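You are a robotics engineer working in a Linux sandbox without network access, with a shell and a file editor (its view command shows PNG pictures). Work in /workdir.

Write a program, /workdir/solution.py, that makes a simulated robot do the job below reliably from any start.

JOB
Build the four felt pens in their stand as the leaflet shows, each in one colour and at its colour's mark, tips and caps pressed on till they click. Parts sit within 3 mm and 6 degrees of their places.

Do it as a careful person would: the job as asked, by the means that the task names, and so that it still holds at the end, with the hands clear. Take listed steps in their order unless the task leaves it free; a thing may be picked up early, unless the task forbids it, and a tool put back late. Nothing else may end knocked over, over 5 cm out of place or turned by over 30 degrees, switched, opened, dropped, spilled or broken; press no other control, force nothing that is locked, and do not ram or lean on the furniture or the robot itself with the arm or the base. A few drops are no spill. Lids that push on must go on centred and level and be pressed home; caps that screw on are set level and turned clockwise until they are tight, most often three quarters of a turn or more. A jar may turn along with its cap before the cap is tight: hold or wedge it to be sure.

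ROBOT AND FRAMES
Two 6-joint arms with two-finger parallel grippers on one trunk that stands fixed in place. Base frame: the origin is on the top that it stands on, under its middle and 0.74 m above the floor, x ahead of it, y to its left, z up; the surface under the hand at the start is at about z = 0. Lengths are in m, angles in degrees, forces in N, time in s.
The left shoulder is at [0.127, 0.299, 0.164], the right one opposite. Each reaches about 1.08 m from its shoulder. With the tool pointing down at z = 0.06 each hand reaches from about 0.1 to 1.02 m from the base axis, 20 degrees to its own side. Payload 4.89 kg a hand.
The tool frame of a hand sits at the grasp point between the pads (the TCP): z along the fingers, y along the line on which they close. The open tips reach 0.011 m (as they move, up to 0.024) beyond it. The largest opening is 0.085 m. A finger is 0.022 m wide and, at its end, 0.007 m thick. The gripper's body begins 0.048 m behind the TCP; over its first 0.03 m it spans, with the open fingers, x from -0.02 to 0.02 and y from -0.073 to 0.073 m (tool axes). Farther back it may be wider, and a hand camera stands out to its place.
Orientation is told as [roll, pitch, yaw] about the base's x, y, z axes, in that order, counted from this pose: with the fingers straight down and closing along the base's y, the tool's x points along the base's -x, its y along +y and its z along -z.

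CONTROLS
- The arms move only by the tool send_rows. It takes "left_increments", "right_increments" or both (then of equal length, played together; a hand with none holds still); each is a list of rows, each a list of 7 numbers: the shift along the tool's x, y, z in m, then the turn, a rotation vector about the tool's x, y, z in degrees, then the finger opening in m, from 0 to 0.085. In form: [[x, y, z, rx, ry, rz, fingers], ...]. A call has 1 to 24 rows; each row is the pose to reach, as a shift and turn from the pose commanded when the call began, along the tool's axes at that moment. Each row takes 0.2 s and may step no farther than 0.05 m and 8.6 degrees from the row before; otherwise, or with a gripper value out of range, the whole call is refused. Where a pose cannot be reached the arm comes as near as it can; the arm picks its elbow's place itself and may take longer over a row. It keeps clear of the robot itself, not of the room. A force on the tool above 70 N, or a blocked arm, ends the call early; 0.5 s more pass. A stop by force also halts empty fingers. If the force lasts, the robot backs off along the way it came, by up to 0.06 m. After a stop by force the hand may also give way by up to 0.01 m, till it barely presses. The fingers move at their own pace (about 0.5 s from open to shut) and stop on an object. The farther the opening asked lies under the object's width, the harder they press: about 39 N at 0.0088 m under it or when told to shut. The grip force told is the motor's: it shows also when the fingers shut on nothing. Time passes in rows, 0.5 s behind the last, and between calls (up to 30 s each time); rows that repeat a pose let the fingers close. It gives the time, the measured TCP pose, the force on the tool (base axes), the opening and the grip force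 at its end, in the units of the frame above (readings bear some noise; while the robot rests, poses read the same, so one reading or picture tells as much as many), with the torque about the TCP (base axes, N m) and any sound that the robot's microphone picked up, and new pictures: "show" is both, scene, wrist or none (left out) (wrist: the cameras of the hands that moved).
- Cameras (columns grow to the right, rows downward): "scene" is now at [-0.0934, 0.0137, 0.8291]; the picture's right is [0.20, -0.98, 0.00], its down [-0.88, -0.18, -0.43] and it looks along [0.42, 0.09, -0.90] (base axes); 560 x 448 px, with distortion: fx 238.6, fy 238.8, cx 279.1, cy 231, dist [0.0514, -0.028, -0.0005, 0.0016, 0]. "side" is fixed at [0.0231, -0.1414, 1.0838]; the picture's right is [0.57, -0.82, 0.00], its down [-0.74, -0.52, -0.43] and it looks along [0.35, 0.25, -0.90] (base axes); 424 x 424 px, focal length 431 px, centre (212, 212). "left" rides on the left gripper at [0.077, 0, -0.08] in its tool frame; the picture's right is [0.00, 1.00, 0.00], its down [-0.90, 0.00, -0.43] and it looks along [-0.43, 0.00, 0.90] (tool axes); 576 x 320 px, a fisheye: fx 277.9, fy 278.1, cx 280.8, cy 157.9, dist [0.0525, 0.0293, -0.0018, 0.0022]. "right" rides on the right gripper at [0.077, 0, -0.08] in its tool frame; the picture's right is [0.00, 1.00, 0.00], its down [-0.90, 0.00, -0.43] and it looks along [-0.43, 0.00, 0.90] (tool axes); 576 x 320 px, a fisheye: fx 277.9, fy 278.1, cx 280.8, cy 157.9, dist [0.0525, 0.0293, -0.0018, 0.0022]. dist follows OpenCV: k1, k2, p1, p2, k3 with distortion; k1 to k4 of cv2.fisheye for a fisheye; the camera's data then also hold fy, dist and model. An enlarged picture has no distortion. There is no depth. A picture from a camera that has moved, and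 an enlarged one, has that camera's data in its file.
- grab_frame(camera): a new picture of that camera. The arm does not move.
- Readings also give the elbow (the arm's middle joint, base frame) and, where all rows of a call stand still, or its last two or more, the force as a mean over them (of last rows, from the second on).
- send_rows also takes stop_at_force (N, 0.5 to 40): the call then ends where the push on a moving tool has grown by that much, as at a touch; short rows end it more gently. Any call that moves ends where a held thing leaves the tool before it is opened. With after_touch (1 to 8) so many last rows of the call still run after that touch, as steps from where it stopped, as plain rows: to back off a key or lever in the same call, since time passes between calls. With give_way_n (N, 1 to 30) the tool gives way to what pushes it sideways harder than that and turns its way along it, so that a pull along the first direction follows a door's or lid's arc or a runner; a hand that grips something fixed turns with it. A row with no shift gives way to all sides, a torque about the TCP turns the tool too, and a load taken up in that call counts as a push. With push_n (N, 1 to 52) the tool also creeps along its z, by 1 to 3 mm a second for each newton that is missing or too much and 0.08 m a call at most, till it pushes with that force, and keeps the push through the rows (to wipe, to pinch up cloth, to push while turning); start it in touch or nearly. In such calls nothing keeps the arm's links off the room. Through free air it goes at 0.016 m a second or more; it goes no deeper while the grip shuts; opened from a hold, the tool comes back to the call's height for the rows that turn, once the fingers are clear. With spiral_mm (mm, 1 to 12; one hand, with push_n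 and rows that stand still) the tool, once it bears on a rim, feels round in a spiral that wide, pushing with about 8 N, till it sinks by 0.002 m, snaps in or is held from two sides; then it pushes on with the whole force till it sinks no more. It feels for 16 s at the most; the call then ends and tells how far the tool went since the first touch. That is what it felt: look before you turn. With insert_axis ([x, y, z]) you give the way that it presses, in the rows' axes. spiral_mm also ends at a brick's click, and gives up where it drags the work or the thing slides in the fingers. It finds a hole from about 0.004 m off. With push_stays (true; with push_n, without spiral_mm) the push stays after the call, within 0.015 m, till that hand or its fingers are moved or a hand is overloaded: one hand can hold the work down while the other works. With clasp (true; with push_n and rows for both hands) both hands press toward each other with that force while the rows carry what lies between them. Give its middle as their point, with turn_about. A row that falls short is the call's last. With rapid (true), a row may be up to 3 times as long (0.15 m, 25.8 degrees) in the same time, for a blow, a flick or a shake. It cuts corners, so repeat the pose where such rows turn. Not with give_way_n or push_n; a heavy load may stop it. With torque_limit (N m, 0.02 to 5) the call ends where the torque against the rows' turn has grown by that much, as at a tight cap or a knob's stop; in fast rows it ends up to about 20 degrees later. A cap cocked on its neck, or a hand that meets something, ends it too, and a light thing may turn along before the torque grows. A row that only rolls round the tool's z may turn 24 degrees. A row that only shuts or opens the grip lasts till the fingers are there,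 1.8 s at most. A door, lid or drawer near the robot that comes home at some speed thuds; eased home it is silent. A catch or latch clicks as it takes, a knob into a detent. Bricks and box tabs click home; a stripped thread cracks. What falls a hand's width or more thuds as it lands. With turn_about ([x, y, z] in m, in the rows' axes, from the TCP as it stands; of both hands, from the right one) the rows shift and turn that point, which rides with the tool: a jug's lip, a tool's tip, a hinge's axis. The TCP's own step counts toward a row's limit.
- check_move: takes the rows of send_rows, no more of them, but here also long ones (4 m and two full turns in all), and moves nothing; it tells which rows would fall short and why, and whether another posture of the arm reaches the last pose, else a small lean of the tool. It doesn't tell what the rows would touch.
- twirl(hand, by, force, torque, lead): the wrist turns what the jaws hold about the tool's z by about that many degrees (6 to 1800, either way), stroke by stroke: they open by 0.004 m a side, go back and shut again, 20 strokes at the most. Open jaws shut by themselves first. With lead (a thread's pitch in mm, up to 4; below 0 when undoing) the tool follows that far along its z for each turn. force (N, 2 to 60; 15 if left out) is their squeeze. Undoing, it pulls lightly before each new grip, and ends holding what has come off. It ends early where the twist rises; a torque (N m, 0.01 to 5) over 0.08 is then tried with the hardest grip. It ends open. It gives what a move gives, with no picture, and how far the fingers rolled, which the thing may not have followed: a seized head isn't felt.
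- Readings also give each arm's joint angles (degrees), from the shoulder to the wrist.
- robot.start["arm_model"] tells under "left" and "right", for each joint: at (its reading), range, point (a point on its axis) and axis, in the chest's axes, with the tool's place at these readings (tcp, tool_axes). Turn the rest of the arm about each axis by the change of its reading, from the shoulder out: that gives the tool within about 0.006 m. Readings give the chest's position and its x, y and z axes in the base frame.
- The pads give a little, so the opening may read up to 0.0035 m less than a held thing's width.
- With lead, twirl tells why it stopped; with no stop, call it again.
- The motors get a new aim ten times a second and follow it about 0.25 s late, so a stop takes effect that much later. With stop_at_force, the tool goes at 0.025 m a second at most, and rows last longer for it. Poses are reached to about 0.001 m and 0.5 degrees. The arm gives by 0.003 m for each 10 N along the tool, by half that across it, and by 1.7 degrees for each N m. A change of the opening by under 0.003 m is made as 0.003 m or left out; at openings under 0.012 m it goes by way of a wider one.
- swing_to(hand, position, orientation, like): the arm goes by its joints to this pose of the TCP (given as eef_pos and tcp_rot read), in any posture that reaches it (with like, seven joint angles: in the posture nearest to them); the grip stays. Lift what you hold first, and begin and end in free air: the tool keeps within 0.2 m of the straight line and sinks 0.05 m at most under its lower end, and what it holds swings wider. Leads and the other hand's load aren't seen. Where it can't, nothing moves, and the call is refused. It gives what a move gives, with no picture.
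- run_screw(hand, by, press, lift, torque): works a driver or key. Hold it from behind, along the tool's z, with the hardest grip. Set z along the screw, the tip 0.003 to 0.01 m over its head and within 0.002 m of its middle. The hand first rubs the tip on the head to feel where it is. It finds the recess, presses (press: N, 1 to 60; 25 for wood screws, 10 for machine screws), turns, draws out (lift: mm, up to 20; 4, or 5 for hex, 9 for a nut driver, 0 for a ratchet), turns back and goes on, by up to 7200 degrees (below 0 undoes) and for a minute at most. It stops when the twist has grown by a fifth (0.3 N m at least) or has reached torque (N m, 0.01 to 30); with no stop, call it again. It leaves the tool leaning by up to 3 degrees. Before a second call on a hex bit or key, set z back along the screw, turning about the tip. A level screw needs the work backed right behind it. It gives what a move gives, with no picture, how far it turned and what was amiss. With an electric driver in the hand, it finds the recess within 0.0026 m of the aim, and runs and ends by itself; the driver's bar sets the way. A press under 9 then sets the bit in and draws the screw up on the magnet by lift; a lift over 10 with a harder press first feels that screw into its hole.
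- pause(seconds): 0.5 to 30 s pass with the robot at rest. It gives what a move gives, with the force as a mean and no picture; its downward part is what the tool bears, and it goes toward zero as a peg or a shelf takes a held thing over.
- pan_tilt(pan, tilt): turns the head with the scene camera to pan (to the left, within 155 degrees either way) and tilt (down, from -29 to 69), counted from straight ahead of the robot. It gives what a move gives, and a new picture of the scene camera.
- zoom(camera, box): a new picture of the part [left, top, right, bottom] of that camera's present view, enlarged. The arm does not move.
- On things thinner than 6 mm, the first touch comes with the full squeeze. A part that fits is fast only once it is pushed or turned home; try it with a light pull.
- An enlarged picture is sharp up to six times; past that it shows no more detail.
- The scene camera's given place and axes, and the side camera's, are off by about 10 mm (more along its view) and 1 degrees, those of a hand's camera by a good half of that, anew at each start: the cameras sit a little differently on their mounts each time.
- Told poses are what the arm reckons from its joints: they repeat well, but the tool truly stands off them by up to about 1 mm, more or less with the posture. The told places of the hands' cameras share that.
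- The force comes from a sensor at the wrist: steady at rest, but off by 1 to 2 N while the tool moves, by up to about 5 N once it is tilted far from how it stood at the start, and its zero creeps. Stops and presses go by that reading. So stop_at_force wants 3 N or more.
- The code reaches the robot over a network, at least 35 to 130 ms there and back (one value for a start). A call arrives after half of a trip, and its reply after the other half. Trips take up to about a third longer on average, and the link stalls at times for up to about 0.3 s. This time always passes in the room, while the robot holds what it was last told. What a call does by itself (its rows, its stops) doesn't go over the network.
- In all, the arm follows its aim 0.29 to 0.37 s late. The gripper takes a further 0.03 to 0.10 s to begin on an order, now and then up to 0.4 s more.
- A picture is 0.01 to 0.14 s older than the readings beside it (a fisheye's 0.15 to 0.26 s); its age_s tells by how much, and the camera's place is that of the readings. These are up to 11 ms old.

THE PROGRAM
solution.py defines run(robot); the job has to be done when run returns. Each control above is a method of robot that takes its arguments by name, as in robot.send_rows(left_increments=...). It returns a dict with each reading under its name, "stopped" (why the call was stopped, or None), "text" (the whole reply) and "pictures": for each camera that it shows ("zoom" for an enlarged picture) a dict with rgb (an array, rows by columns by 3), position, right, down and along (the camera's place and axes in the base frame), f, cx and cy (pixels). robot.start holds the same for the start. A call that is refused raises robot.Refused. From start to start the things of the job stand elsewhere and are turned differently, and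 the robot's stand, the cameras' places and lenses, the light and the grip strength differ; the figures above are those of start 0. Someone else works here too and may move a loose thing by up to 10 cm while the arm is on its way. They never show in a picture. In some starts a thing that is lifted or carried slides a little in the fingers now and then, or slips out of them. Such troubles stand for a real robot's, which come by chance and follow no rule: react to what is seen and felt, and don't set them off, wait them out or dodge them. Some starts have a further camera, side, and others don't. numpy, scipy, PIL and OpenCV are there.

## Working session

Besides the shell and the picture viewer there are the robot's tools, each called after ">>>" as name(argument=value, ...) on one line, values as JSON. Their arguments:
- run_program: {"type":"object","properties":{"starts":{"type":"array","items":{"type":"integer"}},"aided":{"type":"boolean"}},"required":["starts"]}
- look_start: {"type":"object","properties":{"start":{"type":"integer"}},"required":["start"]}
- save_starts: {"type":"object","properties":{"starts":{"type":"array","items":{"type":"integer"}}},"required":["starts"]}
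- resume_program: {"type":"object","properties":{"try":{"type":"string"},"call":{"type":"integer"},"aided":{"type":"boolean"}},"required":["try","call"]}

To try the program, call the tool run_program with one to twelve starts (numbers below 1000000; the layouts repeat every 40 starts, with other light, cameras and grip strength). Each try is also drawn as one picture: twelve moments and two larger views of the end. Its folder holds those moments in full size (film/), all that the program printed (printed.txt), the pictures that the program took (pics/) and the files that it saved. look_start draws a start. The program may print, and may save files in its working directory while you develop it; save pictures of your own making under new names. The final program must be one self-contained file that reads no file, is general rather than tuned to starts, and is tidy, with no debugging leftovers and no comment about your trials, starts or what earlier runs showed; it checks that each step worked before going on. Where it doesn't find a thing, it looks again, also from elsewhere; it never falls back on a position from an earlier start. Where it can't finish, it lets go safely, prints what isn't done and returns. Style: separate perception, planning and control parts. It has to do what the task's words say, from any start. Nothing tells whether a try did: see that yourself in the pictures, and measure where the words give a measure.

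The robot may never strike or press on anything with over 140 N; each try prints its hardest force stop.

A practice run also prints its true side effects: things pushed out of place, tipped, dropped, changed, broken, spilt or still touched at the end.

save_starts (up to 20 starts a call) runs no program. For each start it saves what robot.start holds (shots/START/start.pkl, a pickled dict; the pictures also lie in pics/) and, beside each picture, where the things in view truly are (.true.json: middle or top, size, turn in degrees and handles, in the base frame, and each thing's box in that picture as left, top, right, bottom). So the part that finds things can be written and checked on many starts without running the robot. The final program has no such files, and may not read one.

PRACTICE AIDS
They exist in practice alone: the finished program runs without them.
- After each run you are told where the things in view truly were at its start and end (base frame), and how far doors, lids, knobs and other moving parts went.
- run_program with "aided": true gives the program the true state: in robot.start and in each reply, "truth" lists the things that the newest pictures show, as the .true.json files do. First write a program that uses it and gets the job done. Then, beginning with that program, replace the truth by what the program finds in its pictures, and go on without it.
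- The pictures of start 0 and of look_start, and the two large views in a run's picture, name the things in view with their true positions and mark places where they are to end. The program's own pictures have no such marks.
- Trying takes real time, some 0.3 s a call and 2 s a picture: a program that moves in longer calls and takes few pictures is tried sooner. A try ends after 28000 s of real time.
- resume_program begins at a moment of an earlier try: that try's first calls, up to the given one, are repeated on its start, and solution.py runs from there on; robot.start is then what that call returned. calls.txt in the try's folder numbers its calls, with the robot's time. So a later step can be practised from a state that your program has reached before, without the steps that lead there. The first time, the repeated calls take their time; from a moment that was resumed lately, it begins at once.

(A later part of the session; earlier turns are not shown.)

```bash
cd /workdir && cat src/60_job.py
```

```text
# ======================================================================================
# The job
# ======================================================================================

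TRIES_PER_PART = 12
SHARED_STRIP = 0.07  # how far beyond the middle of the table an arm's survey is trusted
CONE_GAP, CONE_HEIGHT = 9 * MM, 27 * MM  # fingers this far apart bear on a tip at this height


class Job:
    """Builds the pens step by step; one arm works while the other rests at its side."""

    def __init__(self, robot):
        self.arms = [Arm(robot, side) for side in ("left", "right")]
        self.arm = self.arms[0]  # the one that moved last
        self.world = World()
        self.done = set()  # (shape, colour) of the parts that were felt or heard to be home
        self.mistakes = []  # parts that a closer look did not find where they seemed to be
        self.lost = {}  # (shape, colour): where the part slipped out of the fingers
        self.searches = 0  # how often the whole table was searched
        self.stale = False  # whether things may have moved since the last survey

    # ---------------------------------------------------------------- moving about

    def space(self, arm, but=None):
        other, = (each for each in self.arms if each is not arm)
        return Space(arm.base, self.world.solids(but) + rest_posture(other.base, other.load).solids)

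    def rest(self, arm):
        """Takes an arm out to its own side, if need be with less than the usual room."""
        goal = rest_posture(arm.base, arm.load).frame
        if np.abs(arm.aim - goal).max() < 0.02:
            return
        if arm.aim[2, 3] > goal[2, 3]:
            arm.follow(straight(arm.aim, shifted(arm.aim, (goal - arm.aim)[2, 3] * UP)))
        for gap in np.array([6, 0, -15, -50]) * MM:
            routes = self.space(arm).routes(arm.aim, goal, [arm.width] * 2, arm.load, gap)
            rows = next(routes, None)
            if rows and arm.follow(rows + straight(rows[-1], goal)):
                return
        raise Setback(f"the {arm.side} arm cannot get out of the way")

    def travel(self, arm, goals, opening=None):
        for other in self.arms:
            if other is not arm:
                self.rest(other)
        self.arm = arm
        return arm.travel(self.space(arm), goals, opening)

    def reach(self, arm, goals, opening=None):
        number = self.travel(arm, goals, opening)
        if number is None:
            raise Setback("the hand cannot get there")
        return number

    def nearest_arms(self, point):
        return sorted(self.arms, key=lambda arm: norm(arm.base - point))

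    # ---------------------------------------------------------------- finding things

    def scan(self, arm, repeat):
        """Pictures from high above of an arm's half of the table."""
        views = []
        for spot, goal in survey_poses(arm.base, repeat):
            if self.travel(arm, [goal], None if arm.load else WIDE_OPEN) is not None:
                views.append(arm.look(spot + 0.21 * heading(YAWS[::6])))
                views[-1].fingers += moved(arm.load, arm.aim).solids if arm.load else []
        return views

    def prepare(self):
        """Looks the table over and calibrates each hand's camera on the stand."""
        for arm in sorted(self.arms, key=lambda each: -abs(each.aim[1, 3])):
            self.rest(arm)
        self.searches += self.stale
        scans = {arm: self.scan(arm, self.searches) for arm in self.arms}
        for arm, views in scans.items():
            arm.camera.set_balance(views)
        self.find_furniture([view.renewed() for views in scans.values() for view in views])
        for arm in reversed(self.arms):
            self.calibrate(arm)
        self.take_stock({arm: [view.renewed() for view in views] for arm, views in scans.items()})

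    def calibrate(self, arm):
        stand = self.world.stand
        views = (arm.look(stand.middle + 0.125 * heading(YAWS))
                 for goal in calibration_poses(stand) if self.travel(arm, [goal]) is not None)
        if not calibrate(arm.camera, list(itertools.islice(views, 7))):
            raise Setback(f"the {arm.side} hand's camera could not be calibrated")

    def find_furniture(self, views):
        world = self.world
        world.leaflet = find_leaflet(views) or world.leaflet
        stand = find_stand(views)
        if not stand:
            raise Setback("the stand is nowhere to be seen")
        rack, board = find_holders(views, stand)
        world.stand, world.rack, world.board = stand, rack or world.rack, board or world.board

    def take_stock(self, scans):
        """Notes, from each arm's views, where the blocks and the parts still needed are."""
        world, all_views = self.world, sum(scans.values(), [])
        self.find_furniture(all_views)
        world.holes = world.holes or read_marks(world.stand, all_views)
        world.loose = {}
        self.note_parts([(part, trust) for arm, views in scans.items() if views
                         for part, trust in self.search(views)
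                         if part.middle[1] * np.sign(arm.base[1]) > -SHARED_STRIP])
        if world.board:
            world.board = face_board(world.board, all_views, world.loose.values())
        self.stale = False

    def survey(self, repeat=0):
        arms = sorted(self.arms, key=lambda arm: arm is not self.arm)
        self.take_stock({arm: self.scan(arm, repeat) for arm in arms})

    def wanted(self):
        held = [arm.load.key for arm in self.arms if arm.load]
        return [(shape, colour) for shape in STEPS for colour in COLOURS
                if shape not in self.world.built[colour] and (shape, colour) not in held]

    def search(self, views):
        world = self.world
        known = world.pens() + world.stand.prints + (world.leaflet.solids if world.leaflet else [])
        shapes = [shape for shape in STEPS if any(shape is each for each, _ in self.wanted())]
        return find_parts(shapes, views, world.blocks, known)

    def doubts(self, part):
        """How often this part was already looked for in vain at this place."""
        return sum(each.key == part.key and norm(each.middle - part.middle) < 0.012
                   for each in self.mistakes)

    def note_parts(self, sightings):
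        loose = self.world.loose
        sightings = [(part, trust * 0.75 ** self.doubts(part)) for part, trust in sightings]
        for part, _ in distinct(sightings, LEAST_TRUST):
            if part.key in self.wanted() and not any(map(part.overlaps, loose.values())):
                loose.setdefault(part.key, part)

    def missed(self, part):
        self.mistakes.append(part)
        return Setback(f"the {part} is not where it was")

    def absent(self, shape, colour):
        """Notes that a part is not in its pen, so that it is looked for everywhere again."""
        self.world.built[colour] = [each for each in self.world.built[colour] if each is not shape]
        self.mistakes = [each for each in self.mistakes if each.key != (shape, colour)]
        return Setback(f"the {colour} {shape.name} is missing")

    def close_views(self, part, radius):
        """Two pictures of a part from close by and well apart, by an arm that can take them."""
        for arm in self.nearest_arms(part.middle):
            views = []
            for offset in sight_lines(part, self.world.solids(part.key)):
                if views and angle_between(offset, views[0].eye - part.middle) < 28 * DEG:
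                    continue
                goals = viewpoints(arm.base, arm.aim, part.middle, offset)
                if self.travel(arm, goals, WIDE_OPEN) is not None:
                    views.append(arm.look(around(part.middle, radius)))
                if len(views) == 2:
                    return views
        raise self.missed(part)

    def inspect(self, part):
        """Finds a lying part and its neighbours more exactly."""
        if part.upright:
            return part
        world, radius = self.world, 0.04 + part.shape.length / 1.4
        views = self.close_views(part, radius)
        for name in ("stand", "rack", "board"):
            block = getattr(world, name)
            if block and sum(view.sees(block.rim).sum() for view in views) > 30:
                block, support = fit_outline(block, views, (1, 1, 0.5, 0.05, 0.05, 0.5), 3 * MM)
                if support < 0.3:
                    raise Setback(f"the {name} has moved")
                setattr(world, name, block)
        sightings = [(each, trust) for each, trust in self.search(views)
                     if norm(each.middle - part.middle) < radius]
        near = [world.loose.pop(key) for key, each in list(world.loose.items())
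                if norm(each.middle - part.middle) < radius + 0.02]
        self.note_parts(sightings)
        self.note_parts([(each, FULL_TRUST) for each in near if each.key != part.key])
        if part.key not in world.loose:
            raise self.missed(part)
        return world.loose[part.key]

    def confirm(self, arm, part):
        """Looks past the fingers at a part; returns how far it is from where it was thought."""
        view = arm.look(around(part.middle, 0.6 * part.shape.length + 0.01))
        seen, trust = refine_part(part, [view], self.world.blocks)
        height = part.shape.grip[0]
        shift = (seen.at(height) - part.at(height)) * [1, 1, part.upright]
        if trust < LEAST_TRUST or seen.colour != part.colour or norm(shift) > 3.5 * MM:
            raise self.missed(part)
        return shift

    def follow_stand(self, view, screens=()):
        """Notes the stand's exact place from a close view; tells whether it is still there."""
        stand, support = fit_outline(self.world.stand, [view], (2, 2, 1, 0.1, 0.1, 1), 3 * MM,
                                     [*screens, *self.world.pens()])
        if support > 0.45:
            self.world.stand = stand
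        return support > 0.45

    def find_seat(self, view, shape, colour, screens):
        """Where exactly a part has to go, from a close view of its place."""
        world = self.world
        found = self.follow_stand(view, screens)
        seat = world.seated(shape, colour)
        if shape is not BARREL:
            pen, support = fit_outline(world.seated(TIPPED if shape is CAP else BARREL, colour),
                                       [view], (0.6, 0.6, 0.3, 0.5, 0.5, 1), 2 * MM,
                                       [*screens, *world.pens(colour), *world.stand.solids])
            rim, found = pen.at(shape.seat + entry_depth(shape)), support > 0.4
            seat = replace(seat, frame=pose(np.eye(3), rim - entry_depth(shape) * UP))
        if not found:
            raise Setback("the stand has moved")
        return seat

    # ---------------------------------------------------------------- taking parts

    def fetch(self, shape, colour):
        """Finds a part and takes it. One that seems to have fallen into its place is left there."""
        world, key = self.world, (shape, colour)
        if key not in world.loose or self.doubts(world.loose[key]):
            self.searches += 1
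            self.survey(self.searches)
        part, seat = world.loose.get(key), world.seated(*key)
        if part and not (part.upright and part.overlaps(seat)):
            self.take(self.inspect(part))
        elif shape is not CORE or (key in self.lost and seat.is_under(self.lost[key])):
            world.place(key)
        else:
            raise self.absent(shape, colour)

    def take(self, part):
        """Takes a part so that it can be fitted; failing that, moves it or a neighbour away."""
        seat = self.world.seated(*part.key)
        for arm in self.nearest_arms(part.middle):
            if self.pick(arm, part, direct_grasps(part, seat, self.space(arm, part.key),
                                                  self.space(arm, part.colour))):
                return
        neighbours = (self.inspect(each) for each in self.world.neighbours(part))
        if not any(map(self.clear_away, itertools.chain([part], neighbours))):
            raise Setback(f"there is no room to take the {part}")

    def clear_away(self, part):
        """Carries or rolls a part into the open; tells whether there is room for either."""
        arms = self.nearest_arms(part.middle)
        for arm in arms:
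            if self.pick(arm, part, free_grasps(self.space(arm, part.key), laying_grasps(part))):
                self.lay_down(arm)
                return True
        return not part.upright and any(self.roll(arm, part) for arm in arms)

    def pick(self, arm, part, grasps):
        """Takes a part with the first grasp that the arm can get to; tells whether there is one."""
        for grasp in itertools.islice(grasps, 8):
            if self.travel(arm, [shifted(grasp.frame, grasp.lift * UP)], grasp.opening) is not None:
                break
        else:
            return False
        goal = shifted(grasp.frame, self.confirm(arm, part))
        arrived = (arm.feel(shifted(goal, (grasp.lift - 0.6 * HOVER) * UP), pace=6 * MM)
                   and arm.feel(goal, pace=4 * MM))
        if not arrived:
            if arm.frame[2, 3] - goal[2, 3] > 2 * MM:
                raise Setback(f"the fingers met something on their way to the {part}")
            arm.follow([shifted(arm.aim, MM * UP)])
        arm.grip(grasp.width)
        del self.world.loose[part.key]
        if abs(arm.width - grasp.width) > 3.5 * MM:
            arm.set_fingers(grasp.opening)
            raise Setback(f"the fingers did not close on the {part}")
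        arm.load = moved(grasp.held, inverse(arm.frame) @ goal)
        arm.rise(max(grasp.lift, part.shape.sunk + 0.025))
        return True

    def lay_down(self, arm):
        """Lays the held part on a free spot of the table."""
        for frame in itertools.islice(layings(self.space(arm), arm.load, arm.aim), 12):
            if self.travel(arm, [shifted(frame, 0.012 * UP)]) is not None:
                break
        else:
            raise Setback(f"there is no room to lay down the {arm.load}")
        arm.feel(frame, pace=2 * MM)
        self.world.loose[arm.load.key] = moved(arm.load, frame)
        self.let_go(arm, laying_opening(arm.load))

    def let_go(self, arm, opening, height=0.05):
        arm.set_fingers(opening)
        arm.load = None
        arm.rise(height)

    def roll(self, arm, part):
        """Rolls a part away from what it lies against; tells whether there is room for that."""
        strokes = rolls(self.space(arm, part.key), part)
        goals = [shifted(frame, HOVER * UP) for frame, _ in strokes]
        number = self.travel(arm, goals, 0.03) if goals else None
        if number is None:
            return False
        frame, stroke = strokes[number]
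        frame = shifted(frame, self.confirm(arm, part))
        arm.set_fingers(0)
        if abs(arm.sound_out(frame, 3)) > 2.5 * MM:
            raise Setback(f"the fingertips did not land on the {part}")
        arm.follow([shifted(arm.aim, -1.5 * MM * UP)])
        arm.feel(shifted(arm.aim, stroke), BUMP_FORCE)
        arm.rise(0.04)
        self.world.loose[part.key] = moved(part, pose(np.eye(3), stroke / 2))
        return True

    def has_lost_load(self, arm):
        """Tells whether the fingers have shut on nothing, and notes where that was."""
        if not arm.load or arm.width > 1.3 * arm.load.shape.radius:
            return False
        self.lost[arm.load.key], arm.load = apply(arm.frame, arm.load.at(0)), None
        return True

    def check_grip(self, arm):
        part = arm.load
        if self.has_lost_load(arm):
            raise Setback(f"the {part} slipped out of the fingers")

    # ---------------------------------------------------------------- fitting parts

    def line_up(self, arm):
        """Looks at the held part over its place; returns the tool frame that seats it, and it."""
        shape, colour = arm.load.key
        rim = self.world.seated(shape, colour).at(entry_depth(shape))
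        top = apply(arm.aim, arm.load.top)
        view = arm.look(np.vstack([around(rim, 0.05), around(top, 0.012)]))
        self.check_grip(arm)
        part, trust = fit_held(moved(arm.load, arm.aim), view, arm.aim)
        if trust < 0.35:
            raise Setback(f"the {part} has shifted in the fingers")
        arm.load = moved(part, inverse(arm.aim))
        seat = self.find_seat(view, shape, colour, part.solids)
        upright = turned(arm.aim, swing(part.axis, UP), part.at(0))
        return shifted(upright, seat.at(0) - part.at(0)), seat

    def fit(self, arm):
        """Puts the held part into its place in the pen, and lets go of it."""
        shape, colour = arm.load.key
        depth = entry_depth(shape)
        frames = fittings(self.space(arm, colour), arm.load, self.world.seated(shape, colour))
        if self.travel(arm, [shifted(frame, (depth + HOVER) * UP) for frame in frames]) is not None:
            for nudge in ([0, 0], [1.3, 0], [-1.3, 0], [0, 1.3], [0, -1.3], [2.6, 0], [-2.6, 0]):
                home, seat = self.line_up(arm)
                home = shifted(home, np.c_[np.cross(home[:3, 1], UP), home[:3, 1]] @ nudge * MM)
                arm.clicks = 0
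                if self.insert(arm, home, seat):
                    self.world.place(seat.key)
                    self.let_go(arm, release_opening(shape), 0.055)
                    return
                arm.rise(home[2, 3] + depth + HOVER - arm.aim[2, 3])
        self.lay_down(arm)

    def insert(self, arm, home, seat):
        """Goes down to the frame that seats the held part; tells whether the part went in."""
        shape, unloaded = seat.shape, arm.force[2]
        depth = entry_depth(shape)
        if arm.feel(shifted(home, (depth + 3 * MM) * UP), pace=6 * MM):
            if shape is TIP:
                arm.press(home[2, 3] - MM, unloaded)
                return True
            if arm.feel(shifted(home, (depth - 5 * MM) * UP), pace=1.6 * MM):
                arm.feel(shifted(home, (finger_stop(home, shape, seat) + 0.5 * MM) * UP), 5, 5 * MM)
        self.check_grip(arm)
        entered = depth - (arm.frame[2, 3] - home[2, 3])
        return entered > (depth - 9 * MM if shape is CAP else 6 * MM)

    def poise(self, arm, part, height, opening):
        """Goes over a part in a pen; returns the tool frame with the fingertips at its height."""
        frames = upright_grips(self.space(arm, part.colour), part.at(height), YAWS, opening)
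        frame = frames[self.reach(arm, [shifted(each, 0.04 * UP) for each in frames], opening)]
        if not self.follow_stand(arm.look(around(part.top - 0.03 * UP, 0.07))):
            raise Setback("the stand has moved")
        return shifted(frame, self.world.seated(*part.key).top - part.top)

    def drive_home(self, arm, shape, colour):
        """Feels with the fingertips that a part is in its place, and presses it till it clicks.

        A barrel or core only has to be all the way down. A tip is pressed on its cone.
        """
        part = self.world.seated(BARREL if shape is CORE else shape, colour)
        contact = (CONE_HEIGHT, CONE_GAP) if shape is TIP else (part.shape.length, 0)
        frame = self.poise(arm, part, *contact)
        unloaded = arm.force[2]
        arm.follow([shifted(frame, 0.038 * UP)])
        gap = arm.sound_out(frame, TOUCH_FORCE)
        if shape in (TIP, CAP) and gap > -3 * MM and not arm.clicks:
            arm.press(frame[2, 3] - 4 * MM, unloaded)
            gap = 0 if arm.clicks else arm.frame[2, 3] - frame[2, 3]
        if shape is TIP:
            arm.set_fingers(release_opening(TIP))
        arm.rise(0.04)
        if gap <= -3 * MM:
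            raise self.absent(shape, colour)
        if gap > 3.5 * MM:
            raise Setback(f"the {colour} {shape.name} did not go home")

    def turn_clip(self, arm, colour):
        """Turns a pen till its clip points along the stand, as on the leaflet."""
        world = self.world
        for _ in range(5):
            top = world.seated(CAP, colour).top
            self.reach(arm, viewpoints(arm.base, arm.aim, top, 0.16 * UP))
            view = arm.look(around(top, 0.045))
            self.follow_stand(view)
            cap, trust = refine_part(world.seated(CAP, colour), [view], [])
            clip = find_clip(cap, view)
            if trust < LEAST_TRUST or clip is None:
                raise self.absent(CAP, colour)
            twist = np.clip(wrap(bearing(world.stand.frame[:3, 0]) - clip), -140 * DEG, 140 * DEG)
            if abs(twist) < 3 * DEG:
                return
            frames = upright_grips(self.space(arm, colour), cap.at(30 * MM), [clip, clip + np.pi],
                                   0.03, twist)
            frame = frames[self.reach(arm, [shifted(each, 0.032 * UP) for each in frames], 0.03)]
            if arm.feel(frame, pace=6 * MM):
                arm.set_fingers(2 * CAP.radius - 3 * MM)
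                arm.follow(straight(arm.aim, turned(arm.aim, turn(twist * UP), arm.aim[:3, 3])))
            self.let_go(arm, 0.03, 0.04)
        raise Setback(f"the {colour} cap's clip does not point the right way")

    def secure(self, arm, shape, colour):
        """Makes sure that a part which was put in its place is home and the right way round."""
        if shape is CAP:
            self.turn_clip(arm, colour)
        if not arm.clicks:
            self.drive_home(arm, shape, colour)
        if shape is CAP:
            self.turn_clip(arm, colour)
        self.done.add((shape, colour))

    # ---------------------------------------------------------------- the whole job

    def recover(self):
        """After a setback: lifts the hands clear and marks what is known as doubtful."""
        self.stale = True
        for arm in self.arms:
            arm.settle()
            if arm.aim[2, 3] < 0.22:
                arm.follow(straight(arm.aim, shifted(arm.aim, 0.07 * UP), 0.012))
            self.has_lost_load(arm)

    def attempt(self, step, *arguments):
        """Does a step and tells whether it worked; after a setback it gets the hands clear."""
        try:
            step(*arguments)
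        except Setback as setback:
            print(f"Looking again, since {setback}.")
            self.recover()
            return False
        return True

    def advance(self, shape, colour):
        """Does the next things that bring a part nearer to its place."""
        for arm in self.arms:
            arm.clicks = 0
        if self.stale:
            self.survey()
        if shape not in self.world.built[colour] and not any(arm.load for arm in self.arms):
            self.fetch(shape, colour)
        for arm in self.arms:
            if arm.load:
                self.fit(arm)
        if shape in self.world.built[colour]:
            self.secure(self.arm, shape, colour)

    def build(self):
        """Takes the leaflet's steps in order; a part that gives trouble waits for the others."""
        colours = COLOURS
        for shape in STEPS:
            tries = dict.fromkeys(colours, 0)
            while tries:
                held = [arm.load.colour for arm in self.arms if arm.load]
                colour = held[0] if held else min(tries, key=lambda each: tries[each] // 2)
                self.attempt(self.advance, shape, colour)
                tries[colour] += 1
                if (shape, colour) in self.done or tries[colour] == TRIES_PER_PART:
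                    self.empty_hands()
                    del tries[colour]
            colours = [colour for colour in colours if (shape, colour) in self.done]

    def empty_hands(self):
        for arm in self.arms:
            for _ in range(3):
                if arm.load:
                    self.attempt(self.lay_down, arm)
            if arm.load:
                arm.feel(shifted(arm.aim, -arm.aim[2, 3] * UP), pace=5 * MM)
                self.attempt(self.let_go, arm, laying_opening(arm.load))

    def finish(self):
        for arm in self.arms:
            self.attempt(self.rest, arm)
        missing = [f"{colour} {shape.name}" for shape in STEPS for colour in COLOURS
                   if (shape, colour) not in self.done]
        print("Not fitted: " + ", ".join(missing) + "." if missing else "All four pens are built.")


def run(robot):
    job = Job(robot)
    if any(job.attempt(job.prepare) for _ in range(4)):
        job.build()
    job.finish()
```

```bash
cd /workdir && cat src/10_geometry.py src/25_robot.py
```

```text
"""Builds four felt pens in their stand: all barrels, then ink cores, tips and caps.

The file has five parts: geometry, the model of the kit and the robot, perception, planning
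and control; the job at the end ties them together. Lengths are in m, angles in radians.
"""
import itertools
from dataclasses import dataclass, replace
from functools import cached_property, lru_cache

import cv2
import numpy as np
from scipy.optimize import least_squares, linear_sum_assignment
from scipy.spatial.transform import Rotation

# ======================================================================================
# Geometry
# ======================================================================================

MM = 0.001
DEG = np.pi / 180
UP = np.array([0.0, 0.0, 1.0])


def norm(vectors):
    return np.linalg.norm(vectors, axis=-1)


def unit(vectors):
    vectors = np.asarray(vectors, float)
    return vectors / (norm(vectors)[..., None] + 1e-12)


def heading(angle):
    """The level direction at this angle from x."""
    return np.stack([np.cos(angle), np.sin(angle), np.zeros_like(angle)], axis=-1)


def bearing(vector):
    return np.arctan2(vector[1], vector[0])


def wrap(angle):
    return (angle + np.pi) % (2 * np.pi) - np.pi


def angle_between(a, b):
    return np.arctan2(norm(np.cross(a, b)), np.dot(a, b))


def ramp(values, zero, one):
    return np.clip((values - zero) / (one - zero), 0, 1)


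def turn(rotation_vector):
    return cv2.Rodrigues(np.asarray(rotation_vector, float))[0]


def turn_vector(rotation):
    return Rotation.from_matrix(rotation).as_rotvec()


def swing(a, b):
    """The least rotation that takes direction a to direction b."""
    axis = np.cross(a, b)
    if norm(axis) < 1e-9:
        axis = np.cross(a, np.eye(3)[np.argmin(np.abs(a))])
    return turn(unit(axis) * angle_between(a, b))


def pose(rotation, position):
    frame = np.eye(4)
    frame[:3, :3], frame[:3, 3] = rotation, position
    return frame


def inverse(frame):
    return pose(frame[:3, :3].T, -frame[:3, 3] @ frame[:3, :3])


def apply(frame, points):
    return np.asarray(points) @ frame[:3, :3].T + frame[:3, 3]


def local(frame, points):
    return (np.asarray(points) - frame[:3, 3]) @ frame[:3, :3]


def shifted(frame, shift):
    return pose(frame[:3, :3], frame[:3, 3] + shift)


def turned(frame, rotation, pivot):
    return pose(rotation @ frame[:3, :3], pivot + rotation @ (frame[:3, 3] - pivot))


def around(point, radius):
    """Six points that mark a ball."""
    return point + radius * np.vstack([np.eye(3), -np.eye(3)])


def moved(thing, frame):
    """A thing whose frame is given within another frame, as seen from outside that one."""
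    return replace(thing, frame=frame @ thing.frame)


class Box:
    """A solid between two corners given in a frame."""

    def __init__(self, frame, corner, opposite):
        self.frame = frame
        self.low, self.high = np.minimum(corner, opposite), np.maximum(corner, opposite)
        self.centre = apply(frame, (self.low + self.high) / 2)
        self.extent = norm(self.high - self.low) / 2

    def distance(self, points):
        inner = local(self.frame, points)
        excess = np.maximum(self.low - inner, inner - self.high)
        return norm(np.maximum(excess, 0)) + np.minimum(excess.max(-1), 0)

    def hides(self, eye, points):
        start = local(self.frame, eye)
        way = local(self.frame, points) - start + 1e-12
        crossings = np.array([(self.low - start) / way, (self.high - start) / way])
        enter, leave = crossings.min(0).max(-1), crossings.max(0).min(-1)
        return (enter < leave) & (leave > 0) & (enter < 0.998)

    def skin(self, spacing):
        """Points that cover the surface."""
        ticks = [np.linspace(a, b, int(np.ceil((b - a) / spacing)) + 1)
                 for a, b in zip(self.low, self.high)]
        grid = np.stack(np.meshgrid(*ticks), -1).reshape(-1, 3)
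        return apply(self.frame, grid[((grid == self.low) | (grid == self.high)).any(1)])


class Rod:
    """A solid cylinder between two points."""

    def __init__(self, start, end, radius):
        start, end = np.asarray(start, float), np.asarray(end, float)
        self.centre, self.axis = (start + end) / 2, unit(end - start)
        self.half, self.radius = norm(end - start) / 2, radius
        self.extent = np.hypot(self.half, radius)

    def distance(self, points):
        offsets = points - self.centre
        along = offsets @ self.axis
        beside = norm(offsets - along[..., None] * self.axis) - self.radius
        beyond = np.abs(along) - self.half
        outside = np.hypot(np.maximum(beside, 0), np.maximum(beyond, 0))
        return outside + np.minimum(np.maximum(beside, beyond), 0)

    def hides(self, eye, points):
        nearest = norm(self.centre - eye) + np.linspace(-self.extent, self.extent, 15)
        depths = np.minimum(nearest, norm(points - eye)[:, None] - MM)
        probes = eye + unit(points - eye)[:, None] * depths[..., None]
        return self.distance(probes).min(1) < -0.3 * MM

    def spine(self, spacing):
        """Points along the axis: balls of the rod's radius about them stand for the rod."""
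        reach = max(self.half - self.radius / 2, 0)
        steps = np.linspace(-reach, reach, int(2 * reach / spacing) + 2)
        return self.centre + steps[:, None] * self.axis


# ======================================================================================
# Model of the robot
# ======================================================================================

FINGERS_DOWN = np.diag([-1.0, 1.0, -1.0])
WIDE_OPEN = 85 * MM
PAD_HALF_WIDTH = 11 * MM
CAMERA_PLACE = np.array([77, 0, -80]) * MM
CAMERA_GAZE = 12 * DEG  # from the tool's z to the middle of what the fingers leave in view
# The room, with a margin for where the robot stands in it.
FIXTURES = [Box(np.eye(4), [-0.15, -0.06, 0], [-0.01, 0.06, 1]),  # the head's mast
            Box(np.eye(4), [0.67, -2, 0], [1, 2, 1]),  # the wall behind the table
            Box(np.eye(4), [-1, 0.76, 0], [1, 2, 1]),  # the wall to its left
            Box(np.eye(4), [0.3, -2, 0.645], [1, 2, 1])]  # the shelf over it


def fingertip(opening):
    """How far the fingers reach beyond the TCP."""
    return (24.2 - 13 * ramp(opening, 12 * MM, WIDE_OPEN) ** 2.2) * MM


def finger_boxes(frame, opening):
    """The pads and their backs, then the links behind them."""
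    inner, tip = opening / 2 / MM, fingertip(opening) / MM
    sections = [(11, inner, inner + 7, tip, -14), (11, inner + 7, inner + 13.5, tip - 6.5, -14),
                (14, inner + 2, inner + 22, -4, -14), (18, inner, inner + 32, -14, -32),
                (20, 0, min(inner + 45, 75), -32, -48)]
    return [Box(frame, np.array([-x, sign * near, front]) * MM, np.array([x, sign * far, back]) * MM)
            for x, near, far, front, back in sections for sign in (-1, 1)]


@lru_cache(maxsize=None)
def hand_skin(opening):
    """Points on the hand in the tool's frame, each with the room it needs around it."""
    fingers = finger_boxes(np.eye(4), opening)
    body = [Box(np.eye(4), np.array(low) * MM, np.array(high) * MM) for low, high in (
        ([-20, -73, -100], [20, 73, -48]), ([-56, -25, -120], [-30, 25, -82]),
        ([65, -22, -117], [100, 22, -82]), ([30, -22, -120], [65, 22, -100]))]
    groups = [(box.skin(spacing * MM), room * MM)
              for boxes, spacing, room in ((fingers[:4], 3.7, 0), (fingers[4:], 9, 3), (body, 13, 6))
              for box in boxes]
    groups.append((Rod(-0.1 * UP, -0.2 * UP, 0.038).spine(0.02), 0.045))
    return (np.vstack([points for points, _ in groups]),
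            np.concatenate([np.full(len(points), room) for points, room in groups]))


class Posture:
    """How an arm stands, by six numbers that change as smoothly as its joints do.

    They are: the azimuth of the arm's plane, the wrist's reach in it, the TCP's height, the
    tool's pitch in that plane, its splay out of it and its roll.
    """

    UPPER_ARM, FOREARM, WRIST_LINK, HAND, OFFSET = 0.425, 0.392, 0.1, 0.242, 0.134

    def __init__(self, base, values):
        self.base, self.values = base, values
        azimuth, self.reach, height, self.pitch, self.splay, self.roll = values
        self.out, across = heading(azimuth), heading(azimuth + np.pi / 2)
        self.inward = -np.sign(base[1]) * across
        self.link = np.cos(self.pitch) * self.out + np.sin(self.pitch) * UP
        z = np.cos(self.splay) * np.cross(across, self.link) + np.sin(self.splay) * across
        x = -turn(self.roll * z) @ self.link
        self.wrist = base + self.reach * self.out + self.OFFSET * self.inward
        self.wrist[2] = height - self.HAND * z[2]
        self.frame = pose(np.c_[x, np.cross(z, x), z], self.wrist + self.HAND * z)
        self.cuff = self.wrist - self.WRIST_LINK * self.link - self.OFFSET * self.inward
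        self.span = norm(self.cuff - base)

    @classmethod
    def holding(cls, base, frame):
        x, z = frame[:3, 0], frame[:3, 2]
        wrist = frame[:3, 3] - cls.HAND * z - base
        reach = np.sqrt(max(norm(wrist[:2]) ** 2 - cls.OFFSET ** 2, 0))
        azimuth = bearing(wrist) + np.sign(base[1]) * np.arctan2(cls.OFFSET, reach)
        across = heading(azimuth + np.pi / 2)
        link = unit(np.cross(z, across))
        return cls(base, np.array([azimuth, reach, frame[2, 3],
                                   np.arctan2(z @ heading(azimuth), -z[2]), np.arcsin(z @ across),
                                   np.arctan2(np.cross(x, link) @ z, -x @ link)]))

    @cached_property
    def upper_rods(self):
        """The column, shoulder, upper arm and forearm."""
        line = unit(self.cuff - self.base)
        along = (self.UPPER_ARM ** 2 - self.FOREARM ** 2 + self.span ** 2) / (2 * self.span)
        above = np.cross(line, np.cross(UP, self.out))
        elbow = self.base + along * line + np.sqrt(max(self.UPPER_ARM ** 2 - along ** 2, 0)) * above
        beside = self.OFFSET * self.inward
        return [Rod(self.base * [1, 1, 0], self.base + 0.06 * UP, 0.075),
                Rod(self.base, self.base + 0.2 * self.inward, 0.06),
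                Rod(self.base + beside, elbow + beside, 0.05), Rod(elbow, self.cuff, 0.04)]

    @cached_property
    def wrist_rods(self):
        return [Rod(self.cuff - 0.055 * self.inward, self.cuff + self.OFFSET * self.inward, 0.04),
                Rod(self.wrist - 0.155 * self.link, self.wrist, 0.04),
                Rod(*apply(self.frame, [-0.3 * UP, -0.1 * UP]), 0.04)]

    @cached_property
    def wrist_points(self):
        return np.vstack([rod.spine(0.025) for rod in self.wrist_rods])

    @cached_property
    def ease(self):
        """How far the arm is from its limits and from touching itself, roughly in m."""
        points, rooms = (values[::-5] for values in hand_skin(WIDE_OPEN))
        hand = apply(self.frame, points)
        return min(self.span - 0.155, 0.805 - self.span, self.reach - 0.118,
                   0.2 * (171 * DEG - abs(self.roll)), 0.2 * (65 * DEG - abs(self.splay)),
                   *((rod.distance(hand) - rooms).min() - gap
                     for rod, gap in zip(self.upper_rods, (0, 0, 0.047, 0.005))),
                   *(rod.distance(self.wrist_points).min() - 0.055 for rod in self.upper_rods[:3]))

    @property
    def solids(self):
        """The space that the other arm has to keep out of."""
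        column, *links = self.upper_rods
        hand = Rod(*apply(self.frame, [-0.13 * UP, 0.03 * UP]), 0.1)
        return [column] + [Rod(rod.centre - (rod.half + 0.02) * rod.axis,
                               rod.centre + (rod.half + 0.02) * rod.axis, rod.radius + 0.012)
                           for rod in (*links, *self.wrist_rods, hand)]
```

```bash
cd /workdir && cat src/20_kit.py
```

```text
# ======================================================================================
# Model of the kit
# ======================================================================================

COLOURS = ("red", "green", "blue", "black")
OUTLINE_STEP = 1.2 * MM


class Shape:
    """A round part, measured in mm from its foot, the end that points down in the pen.

    profile: (height, radius) of its corners; waist: the stretch that fingers can hold;
    grip: where the pads should begin, and may begin at the lowest, when it is fitted;
    seat: its foot's height in the pen; sunk: how deep it stands in its holder; bands: white
    stretches; mouth: (height, radius) of its bore; clip: how far its clip stands out, and
    between which heights.
    """

    def __init__(self, name, profile, waist, grip, seat, sunk=0, bands=(), mouth=(0, 0),
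                 clip=(0, 0, 0)):
        self.name = name
        self.heights, self.radii = np.array([(0, 0), *profile, (profile[-1][0], 0)]).T * MM
        self.length, self.radius = self.heights[-1], self.radii.max()
        self.waist, self.grip = np.array(waist) * MM, np.array(grip) * MM
        self.seat, self.sunk = seat * MM, sunk * MM
        self.clip, *self.clip_span = np.array(clip) * MM
        self.bands = np.reshape(bands, (-1, 2)) * MM
        self.mouth = np.array(mouth) * MM

    def radius_at(self, heights):
        return np.interp(heights, self.heights[1:-1], self.radii[1:-1], left=0, right=0)

    @cached_property
    def surface(self):
        """Points and normals spread over the coloured surface."""
        around = heading(np.linspace(0, 2 * np.pi, 16, endpoint=False))
        points, normals = [], []
        for k, (rise, swell) in enumerate(zip(np.diff(self.heights), np.diff(self.radii))):
            count = int(np.hypot(rise, swell) / (2.5 * MM)) + 1
            for share in (np.arange(count) + 0.5) / count:
                height, radius = self.heights[k] + share * rise, self.radii[k] + share * swell
                bore = height == self.mouth[0] and radius < 1.05 * self.mouth[1]
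                if not (bore or any(low - MM < height < high + MM for low, high in self.bands)):
                    points.append(radius * around + height * UP)
                    normals.append(unit(rise * around - swell * UP))
        return np.vstack(points), np.vstack(normals)

    def outline(self, eye):
        """Points and tangents of the edges seen from an eye, all in the part's own frame.

        The flanks along a clip are left out, as it may stand out on either side.
        """
        far, toward = np.hypot(eye[0], eye[1]) + 1e-9, bearing(eye)
        rises, swells = np.diff(self.heights), np.diff(self.radii)
        points, tangents = [], []

        def faces(k, angles):
            return (rises[k] * (far * np.cos(angles) - self.radii[k])
                    > swells[k] * (eye[2] - self.heights[k]))

        def add_ring(height, radius, seen):
            angles = np.linspace(-np.pi, np.pi, int(6.3 * radius / OUTLINE_STEP) + 6, False)
            angles = angles[seen(angles)] + toward
            points.append(radius * heading(angles) + height * UP)
            tangents.append(heading(angles + np.pi / 2))

        for k, (rise, swell) in enumerate(zip(rises, swells)):
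            height, radius = self.heights[k], self.radii[k]
            if k > 0:
                add_ring(height, radius, lambda a: faces(k - 1, a) != faces(k, a))
            cosine = (radius + swell * (eye[2] - height) / max(rise, 1e-9)) / far
            if abs(cosine) < 1:
                count = int(np.hypot(rise, swell) / OUTLINE_STEP) + 1
                shares = (np.arange(count) + 0.5) / count
                shares = shares[np.searchsorted(self.clip_span, height + shares * rise) != 1]
                for out in heading(toward + np.arccos(cosine) * np.array([-1, 1])):
                    flank = swell * out + rise * UP
                    points.append(radius * out + height * UP + shares[:, None] * flank)
                    tangents.append(np.tile(unit(flank), (len(shares), 1)))
        for height in self.bands.ravel():
            radius = self.radius_at(height)
            add_ring(height, radius, lambda a: far * np.cos(a) - radius > 0.2 * norm(eye))
        if self.mouth[1] and (eye[2] > self.mouth[0]) == (self.mouth[0] > 0):
            if abs(eye[2] - self.mouth[0]) > 0.25 * far:
                add_ring(*self.mouth, np.isfinite)
        points, tangents = np.vstack(points), np.vstack(tangents)
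        probes = points + np.geomspace(0.5, 80, 14)[:, None, None] * MM * unit(eye - points)
        covered = (norm(probes[..., :2]) < self.radius_at(probes[..., 2]) - 0.05 * MM).any(0)
        return points[~covered], tangents[~covered]


BARREL_BODY = [(0, 6.5), (2, 8.3), (76, 8.3), (76, 6.8), (87, 6.8), (88, 6.0)]
TIP_HEAD = [(9, 6.7), (22, 6.7), (31, 2.6), (33.5, 2.4), (33.5, 1.6), (36, 1.5), (39, 0.5)]

BARREL = Shape("barrel", BARREL_BODY, waist=(2, 76), grip=(58, 46), seat=0, sunk=18,
               bands=[(65.5, 68.5)], mouth=(88, 5))
CORE = Shape("ink core", [(0, 3), (2, 4.25), (67, 4.25), (69, 3)], waist=(2, 67), grip=(56, 50),
             seat=8.5, sunk=18, bands=[(28, 41)])
TIP = Shape("tip", [(0, 2.8), (1.7, 4.25), (9, 4.25)] + TIP_HEAD, waist=(9, 22), grip=(12, 11),
            seat=79, sunk=9, bands=[(31, 33.5)])
CAP = Shape("cap", [(0, 9.25), (46, 9.25), (49, 8.2), (50, 6.2)], waist=(0, 46), grip=(26, 11),
            seat=76, mouth=(0, 7.4), clip=(2.7, 11, 45))
TIPPED = Shape("barrel with tip", BARREL_BODY + [(79 + h, r) for h, r in TIP_HEAD], waist=(2, 76),
               grip=(58, 46), seat=0, bands=[(65.5, 68.5), (110, 112.5)])
STEPS = (BARREL, CORE, TIP, CAP)


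@dataclass(frozen=True, eq=False)
class Part:
    """A round part; its frame has the origin at the foot and z along the axis."""

    shape: Shape
    colour: str
    frame: np.ndarray

    def __str__(self):
        return f"{self.colour} {self.shape.name}"

    @property
    def key(self):
        return self.shape, self.colour

    @property
    def axis(self):
        return self.frame[:3, 2]

    @property
    def middle(self):
        return self.at(self.shape.length / 2)

    @property
    def top(self):
        return self.at(self.shape.length)

    @property
    def upright(self):
        return abs(self.axis[2]) > 0.95

    def overlaps(self, other):
        spine = np.array([self.at(share * self.shape.length) for share in (0.15, 0.4, 0.6, 0.8)])
        return any(solid.distance(spine).min() < 0 for solid in other.solids)

    def is_under(self, point):
        return norm((point - self.middle)[:2]) < 0.01

    def at(self, height):
        return self.frame[:3, 3] + height * self.axis

    def outline(self, eye):
        return self.shape.outline(eye)

    @cached_property
    def solids(self):
        """The part as a few cylinders."""
        shape = self.shape
        cuts = [0, shape.length]
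        if shape is TIP:
            cuts = [0, *shape.waist, shape.waist[1] + 5 * MM, shape.bands[0, 0], shape.length]
        return [Rod(self.at(a), self.at(b), shape.radius_at(a + 0.2 * (b - a)) + shape.clip / 2)
                for a, b in zip(cuts, cuts[1:])]


@dataclass(frozen=True, eq=False)
class Block:
    """A wooden block; its frame has the origin under its middle and x along its length."""

    frame: np.ndarray
    size = np.zeros(3)
    holds = ()

    @property
    def middle(self):
        return apply(self.frame, self.size[2] * UP)

    @cached_property
    def solids(self):
        return [Box(self.frame, self.size * [-0.5, -0.5, 0], self.size * [0.5, 0.5, 1])]

    @property
    def rim(self):
        return apply(self.frame, self.outline(UP)[0])

    @property
    def slots(self):
        """Each kind of part that it holds, standing in each of its places."""
        spots = apply(self.frame, np.vstack([self.row(56 * MM, y * MM) for y in (-32, 32)]))
        return [Part(shape, "", pose(np.eye(3), spot - shape.sunk * UP))
                for shape in self.holds for spot in spots]

    @classmethod
    def row(cls, pitch, y):
        """Four evenly spaced spots on the top, in the block's own frame."""
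        return np.array([[(k - 1.5) * pitch, y, cls.size[2]] for k in range(4)])

    @staticmethod
    def rectangle(middle, size, counts, share):
        """Points and tangents on this share of each side of a rectangle."""
        points, tangents = [], []
        for along, sign in itertools.product((0, 1), (-1, 1)):
            offsets = np.zeros((counts[along], 3))
            offsets[:, along] = np.linspace(-share, share, counts[along]) * size[along] / 2
            offsets[:, 1 - along] = sign * size[1 - along] / 2
            points.append(middle + offsets)
            tangents.append(np.tile(np.eye(3)[along], (counts[along], 1)))
        return np.vstack(points), np.vstack(tangents)

    def outline(self, eye):
        return self.rectangle(self.size[2] * UP, self.size, (40, 24), 0.95)

    @classmethod
    def pattern(cls, x, y):
        """Seen from above: 1 where there is bare wood, -1 where there must be none."""
        outside = np.maximum(np.abs(x) - cls.size[0] / 2, np.abs(y) - cls.size[1] / 2)
        return np.where(outside < 0, 1.0, -1.0 * (outside < 12 * MM))


class Rack(Block):
    """Holds the barrels and ink cores."""

    size = np.array([230, 130, 22]) * MM
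    holds = (BARREL, CORE)


class Board(Block):
    """Has a row of holes for the tips and a row of pegs for the caps."""

    size = np.array([230, 130, 16]) * MM
    holds = (TIP, CAP)

    @property
    def holes(self):
        return apply(self.frame, self.row(56 * MM, -32 * MM))

    @property
    def pegs(self):
        return apply(self.frame, self.row(56 * MM, 32 * MM))

    @cached_property
    def solids(self):
        slab = Box(self.frame, self.size * [-0.5, -0.5, 0], self.size * [0.5, 0.5, 1])
        return [slab] + [Rod(peg, peg + 10.5 * MM * UP, 6.6 * MM) for peg in self.pegs]


class Stand(Block):
    """Has a row of holes, each with a coloured mark on its -y side."""

    size = np.array([212, 76, 30]) * MM
    pitch, hole_y, hole_radius, hole_depth = 52 * MM, 8 * MM, 9 * MM, 26 * MM
    mark_y, mark_size = -24 * MM, np.array([34, 14.2]) * MM

    @property
    def holes(self):
        return apply(self.frame, self.row(self.pitch, self.hole_y))

    @property
    def marks(self):
        return apply(self.frame, self.row(self.pitch, self.mark_y))

    @property
    def slots(self):
        return [self.seated(BARREL, "", hole) for hole in range(4)]

    @property
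    def prints(self):
        """The space in which its coloured marks could be mistaken for parts."""
        half = np.array([self.size[0] / 2, 8 * MM, 12 * MM])
        middles = np.array([[0, self.mark_y, self.size[2]], [0, -self.size[1] / 2 + 4 * MM, 0.015]])
        return [Box(self.frame, middle - half, middle + half) for middle in middles]

    def seated(self, shape, colour, hole):
        """A part as it sits in the finished pen in a hole."""
        foot = self.holes[hole] + (shape.seat - self.hole_depth) * UP
        return Part(shape, colour, pose(np.eye(3), foot))

    def outline(self, eye):
        angles = np.linspace(0, 2 * np.pi, 20, endpoint=False)
        edges = [(hole + self.hole_radius * heading(angles), heading(angles + np.pi / 2))
                 for hole in self.row(self.pitch, self.hole_y)]
        edges += [self.rectangle(mark, self.mark_size, (10, 6), 0.55)
                  for mark in self.row(self.pitch, self.mark_y)]
        edges.append(self.rectangle(self.size[2] * UP, self.size, (24, 10), 0.95))
        return tuple(np.vstack(half) for half in zip(*edges))

    @classmethod
    def pattern(cls, x, y):
        beside = np.abs(np.abs(np.abs(x) - cls.pitch) - cls.pitch / 2)
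        mark = (beside < cls.mark_size[0] / 2) & (np.abs(y - cls.mark_y) < cls.mark_size[1] / 2)
        hole = np.hypot(beside, y - cls.hole_y) < cls.hole_radius
        return np.where(mark | hole, -3.0, super().pattern(x, y))


def ground_height(points, blocks, margin=0.0):
    """The height of the table or block under each point; blocks count as wider by `margin`."""
    height = np.zeros(np.shape(points)[:-1])
    for block in blocks:
        over = (np.abs(local(block.frame, points)) < block.size / 2 + margin)[..., :2].all(-1)
        height = np.maximum(height, over * block.size[2])
    return height


@dataclass(frozen=True, eq=False)
class Leaflet:
    """The propped-up sheet; its frame has the origin mid its lower edge and x to its back."""

    frame: np.ndarray
    width, slant, lean = 0.42, 0.33, 36 * DEG

    @cached_property
    def solids(self):
        sheet = self.frame @ pose(turn([0, self.lean, 0]), np.zeros(3))
        return [Box(sheet, [-0.005, -self.width / 2 - 0.02, 0],
                    [0.2, self.width / 2 + 0.02, self.slant])]

    @classmethod
    def pattern(cls, x, y):
        """Seen from above: 1 along its lower edge, -1 on the table before and beside that."""
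        outside = np.maximum(-x - 5 * MM, np.abs(y) - cls.width / 2)
        return np.where(outside < 0, 1.0, -1.0 * (outside < 20 * MM) * (1 + 8 * (x > -5 * MM))) * (x < 0)
```

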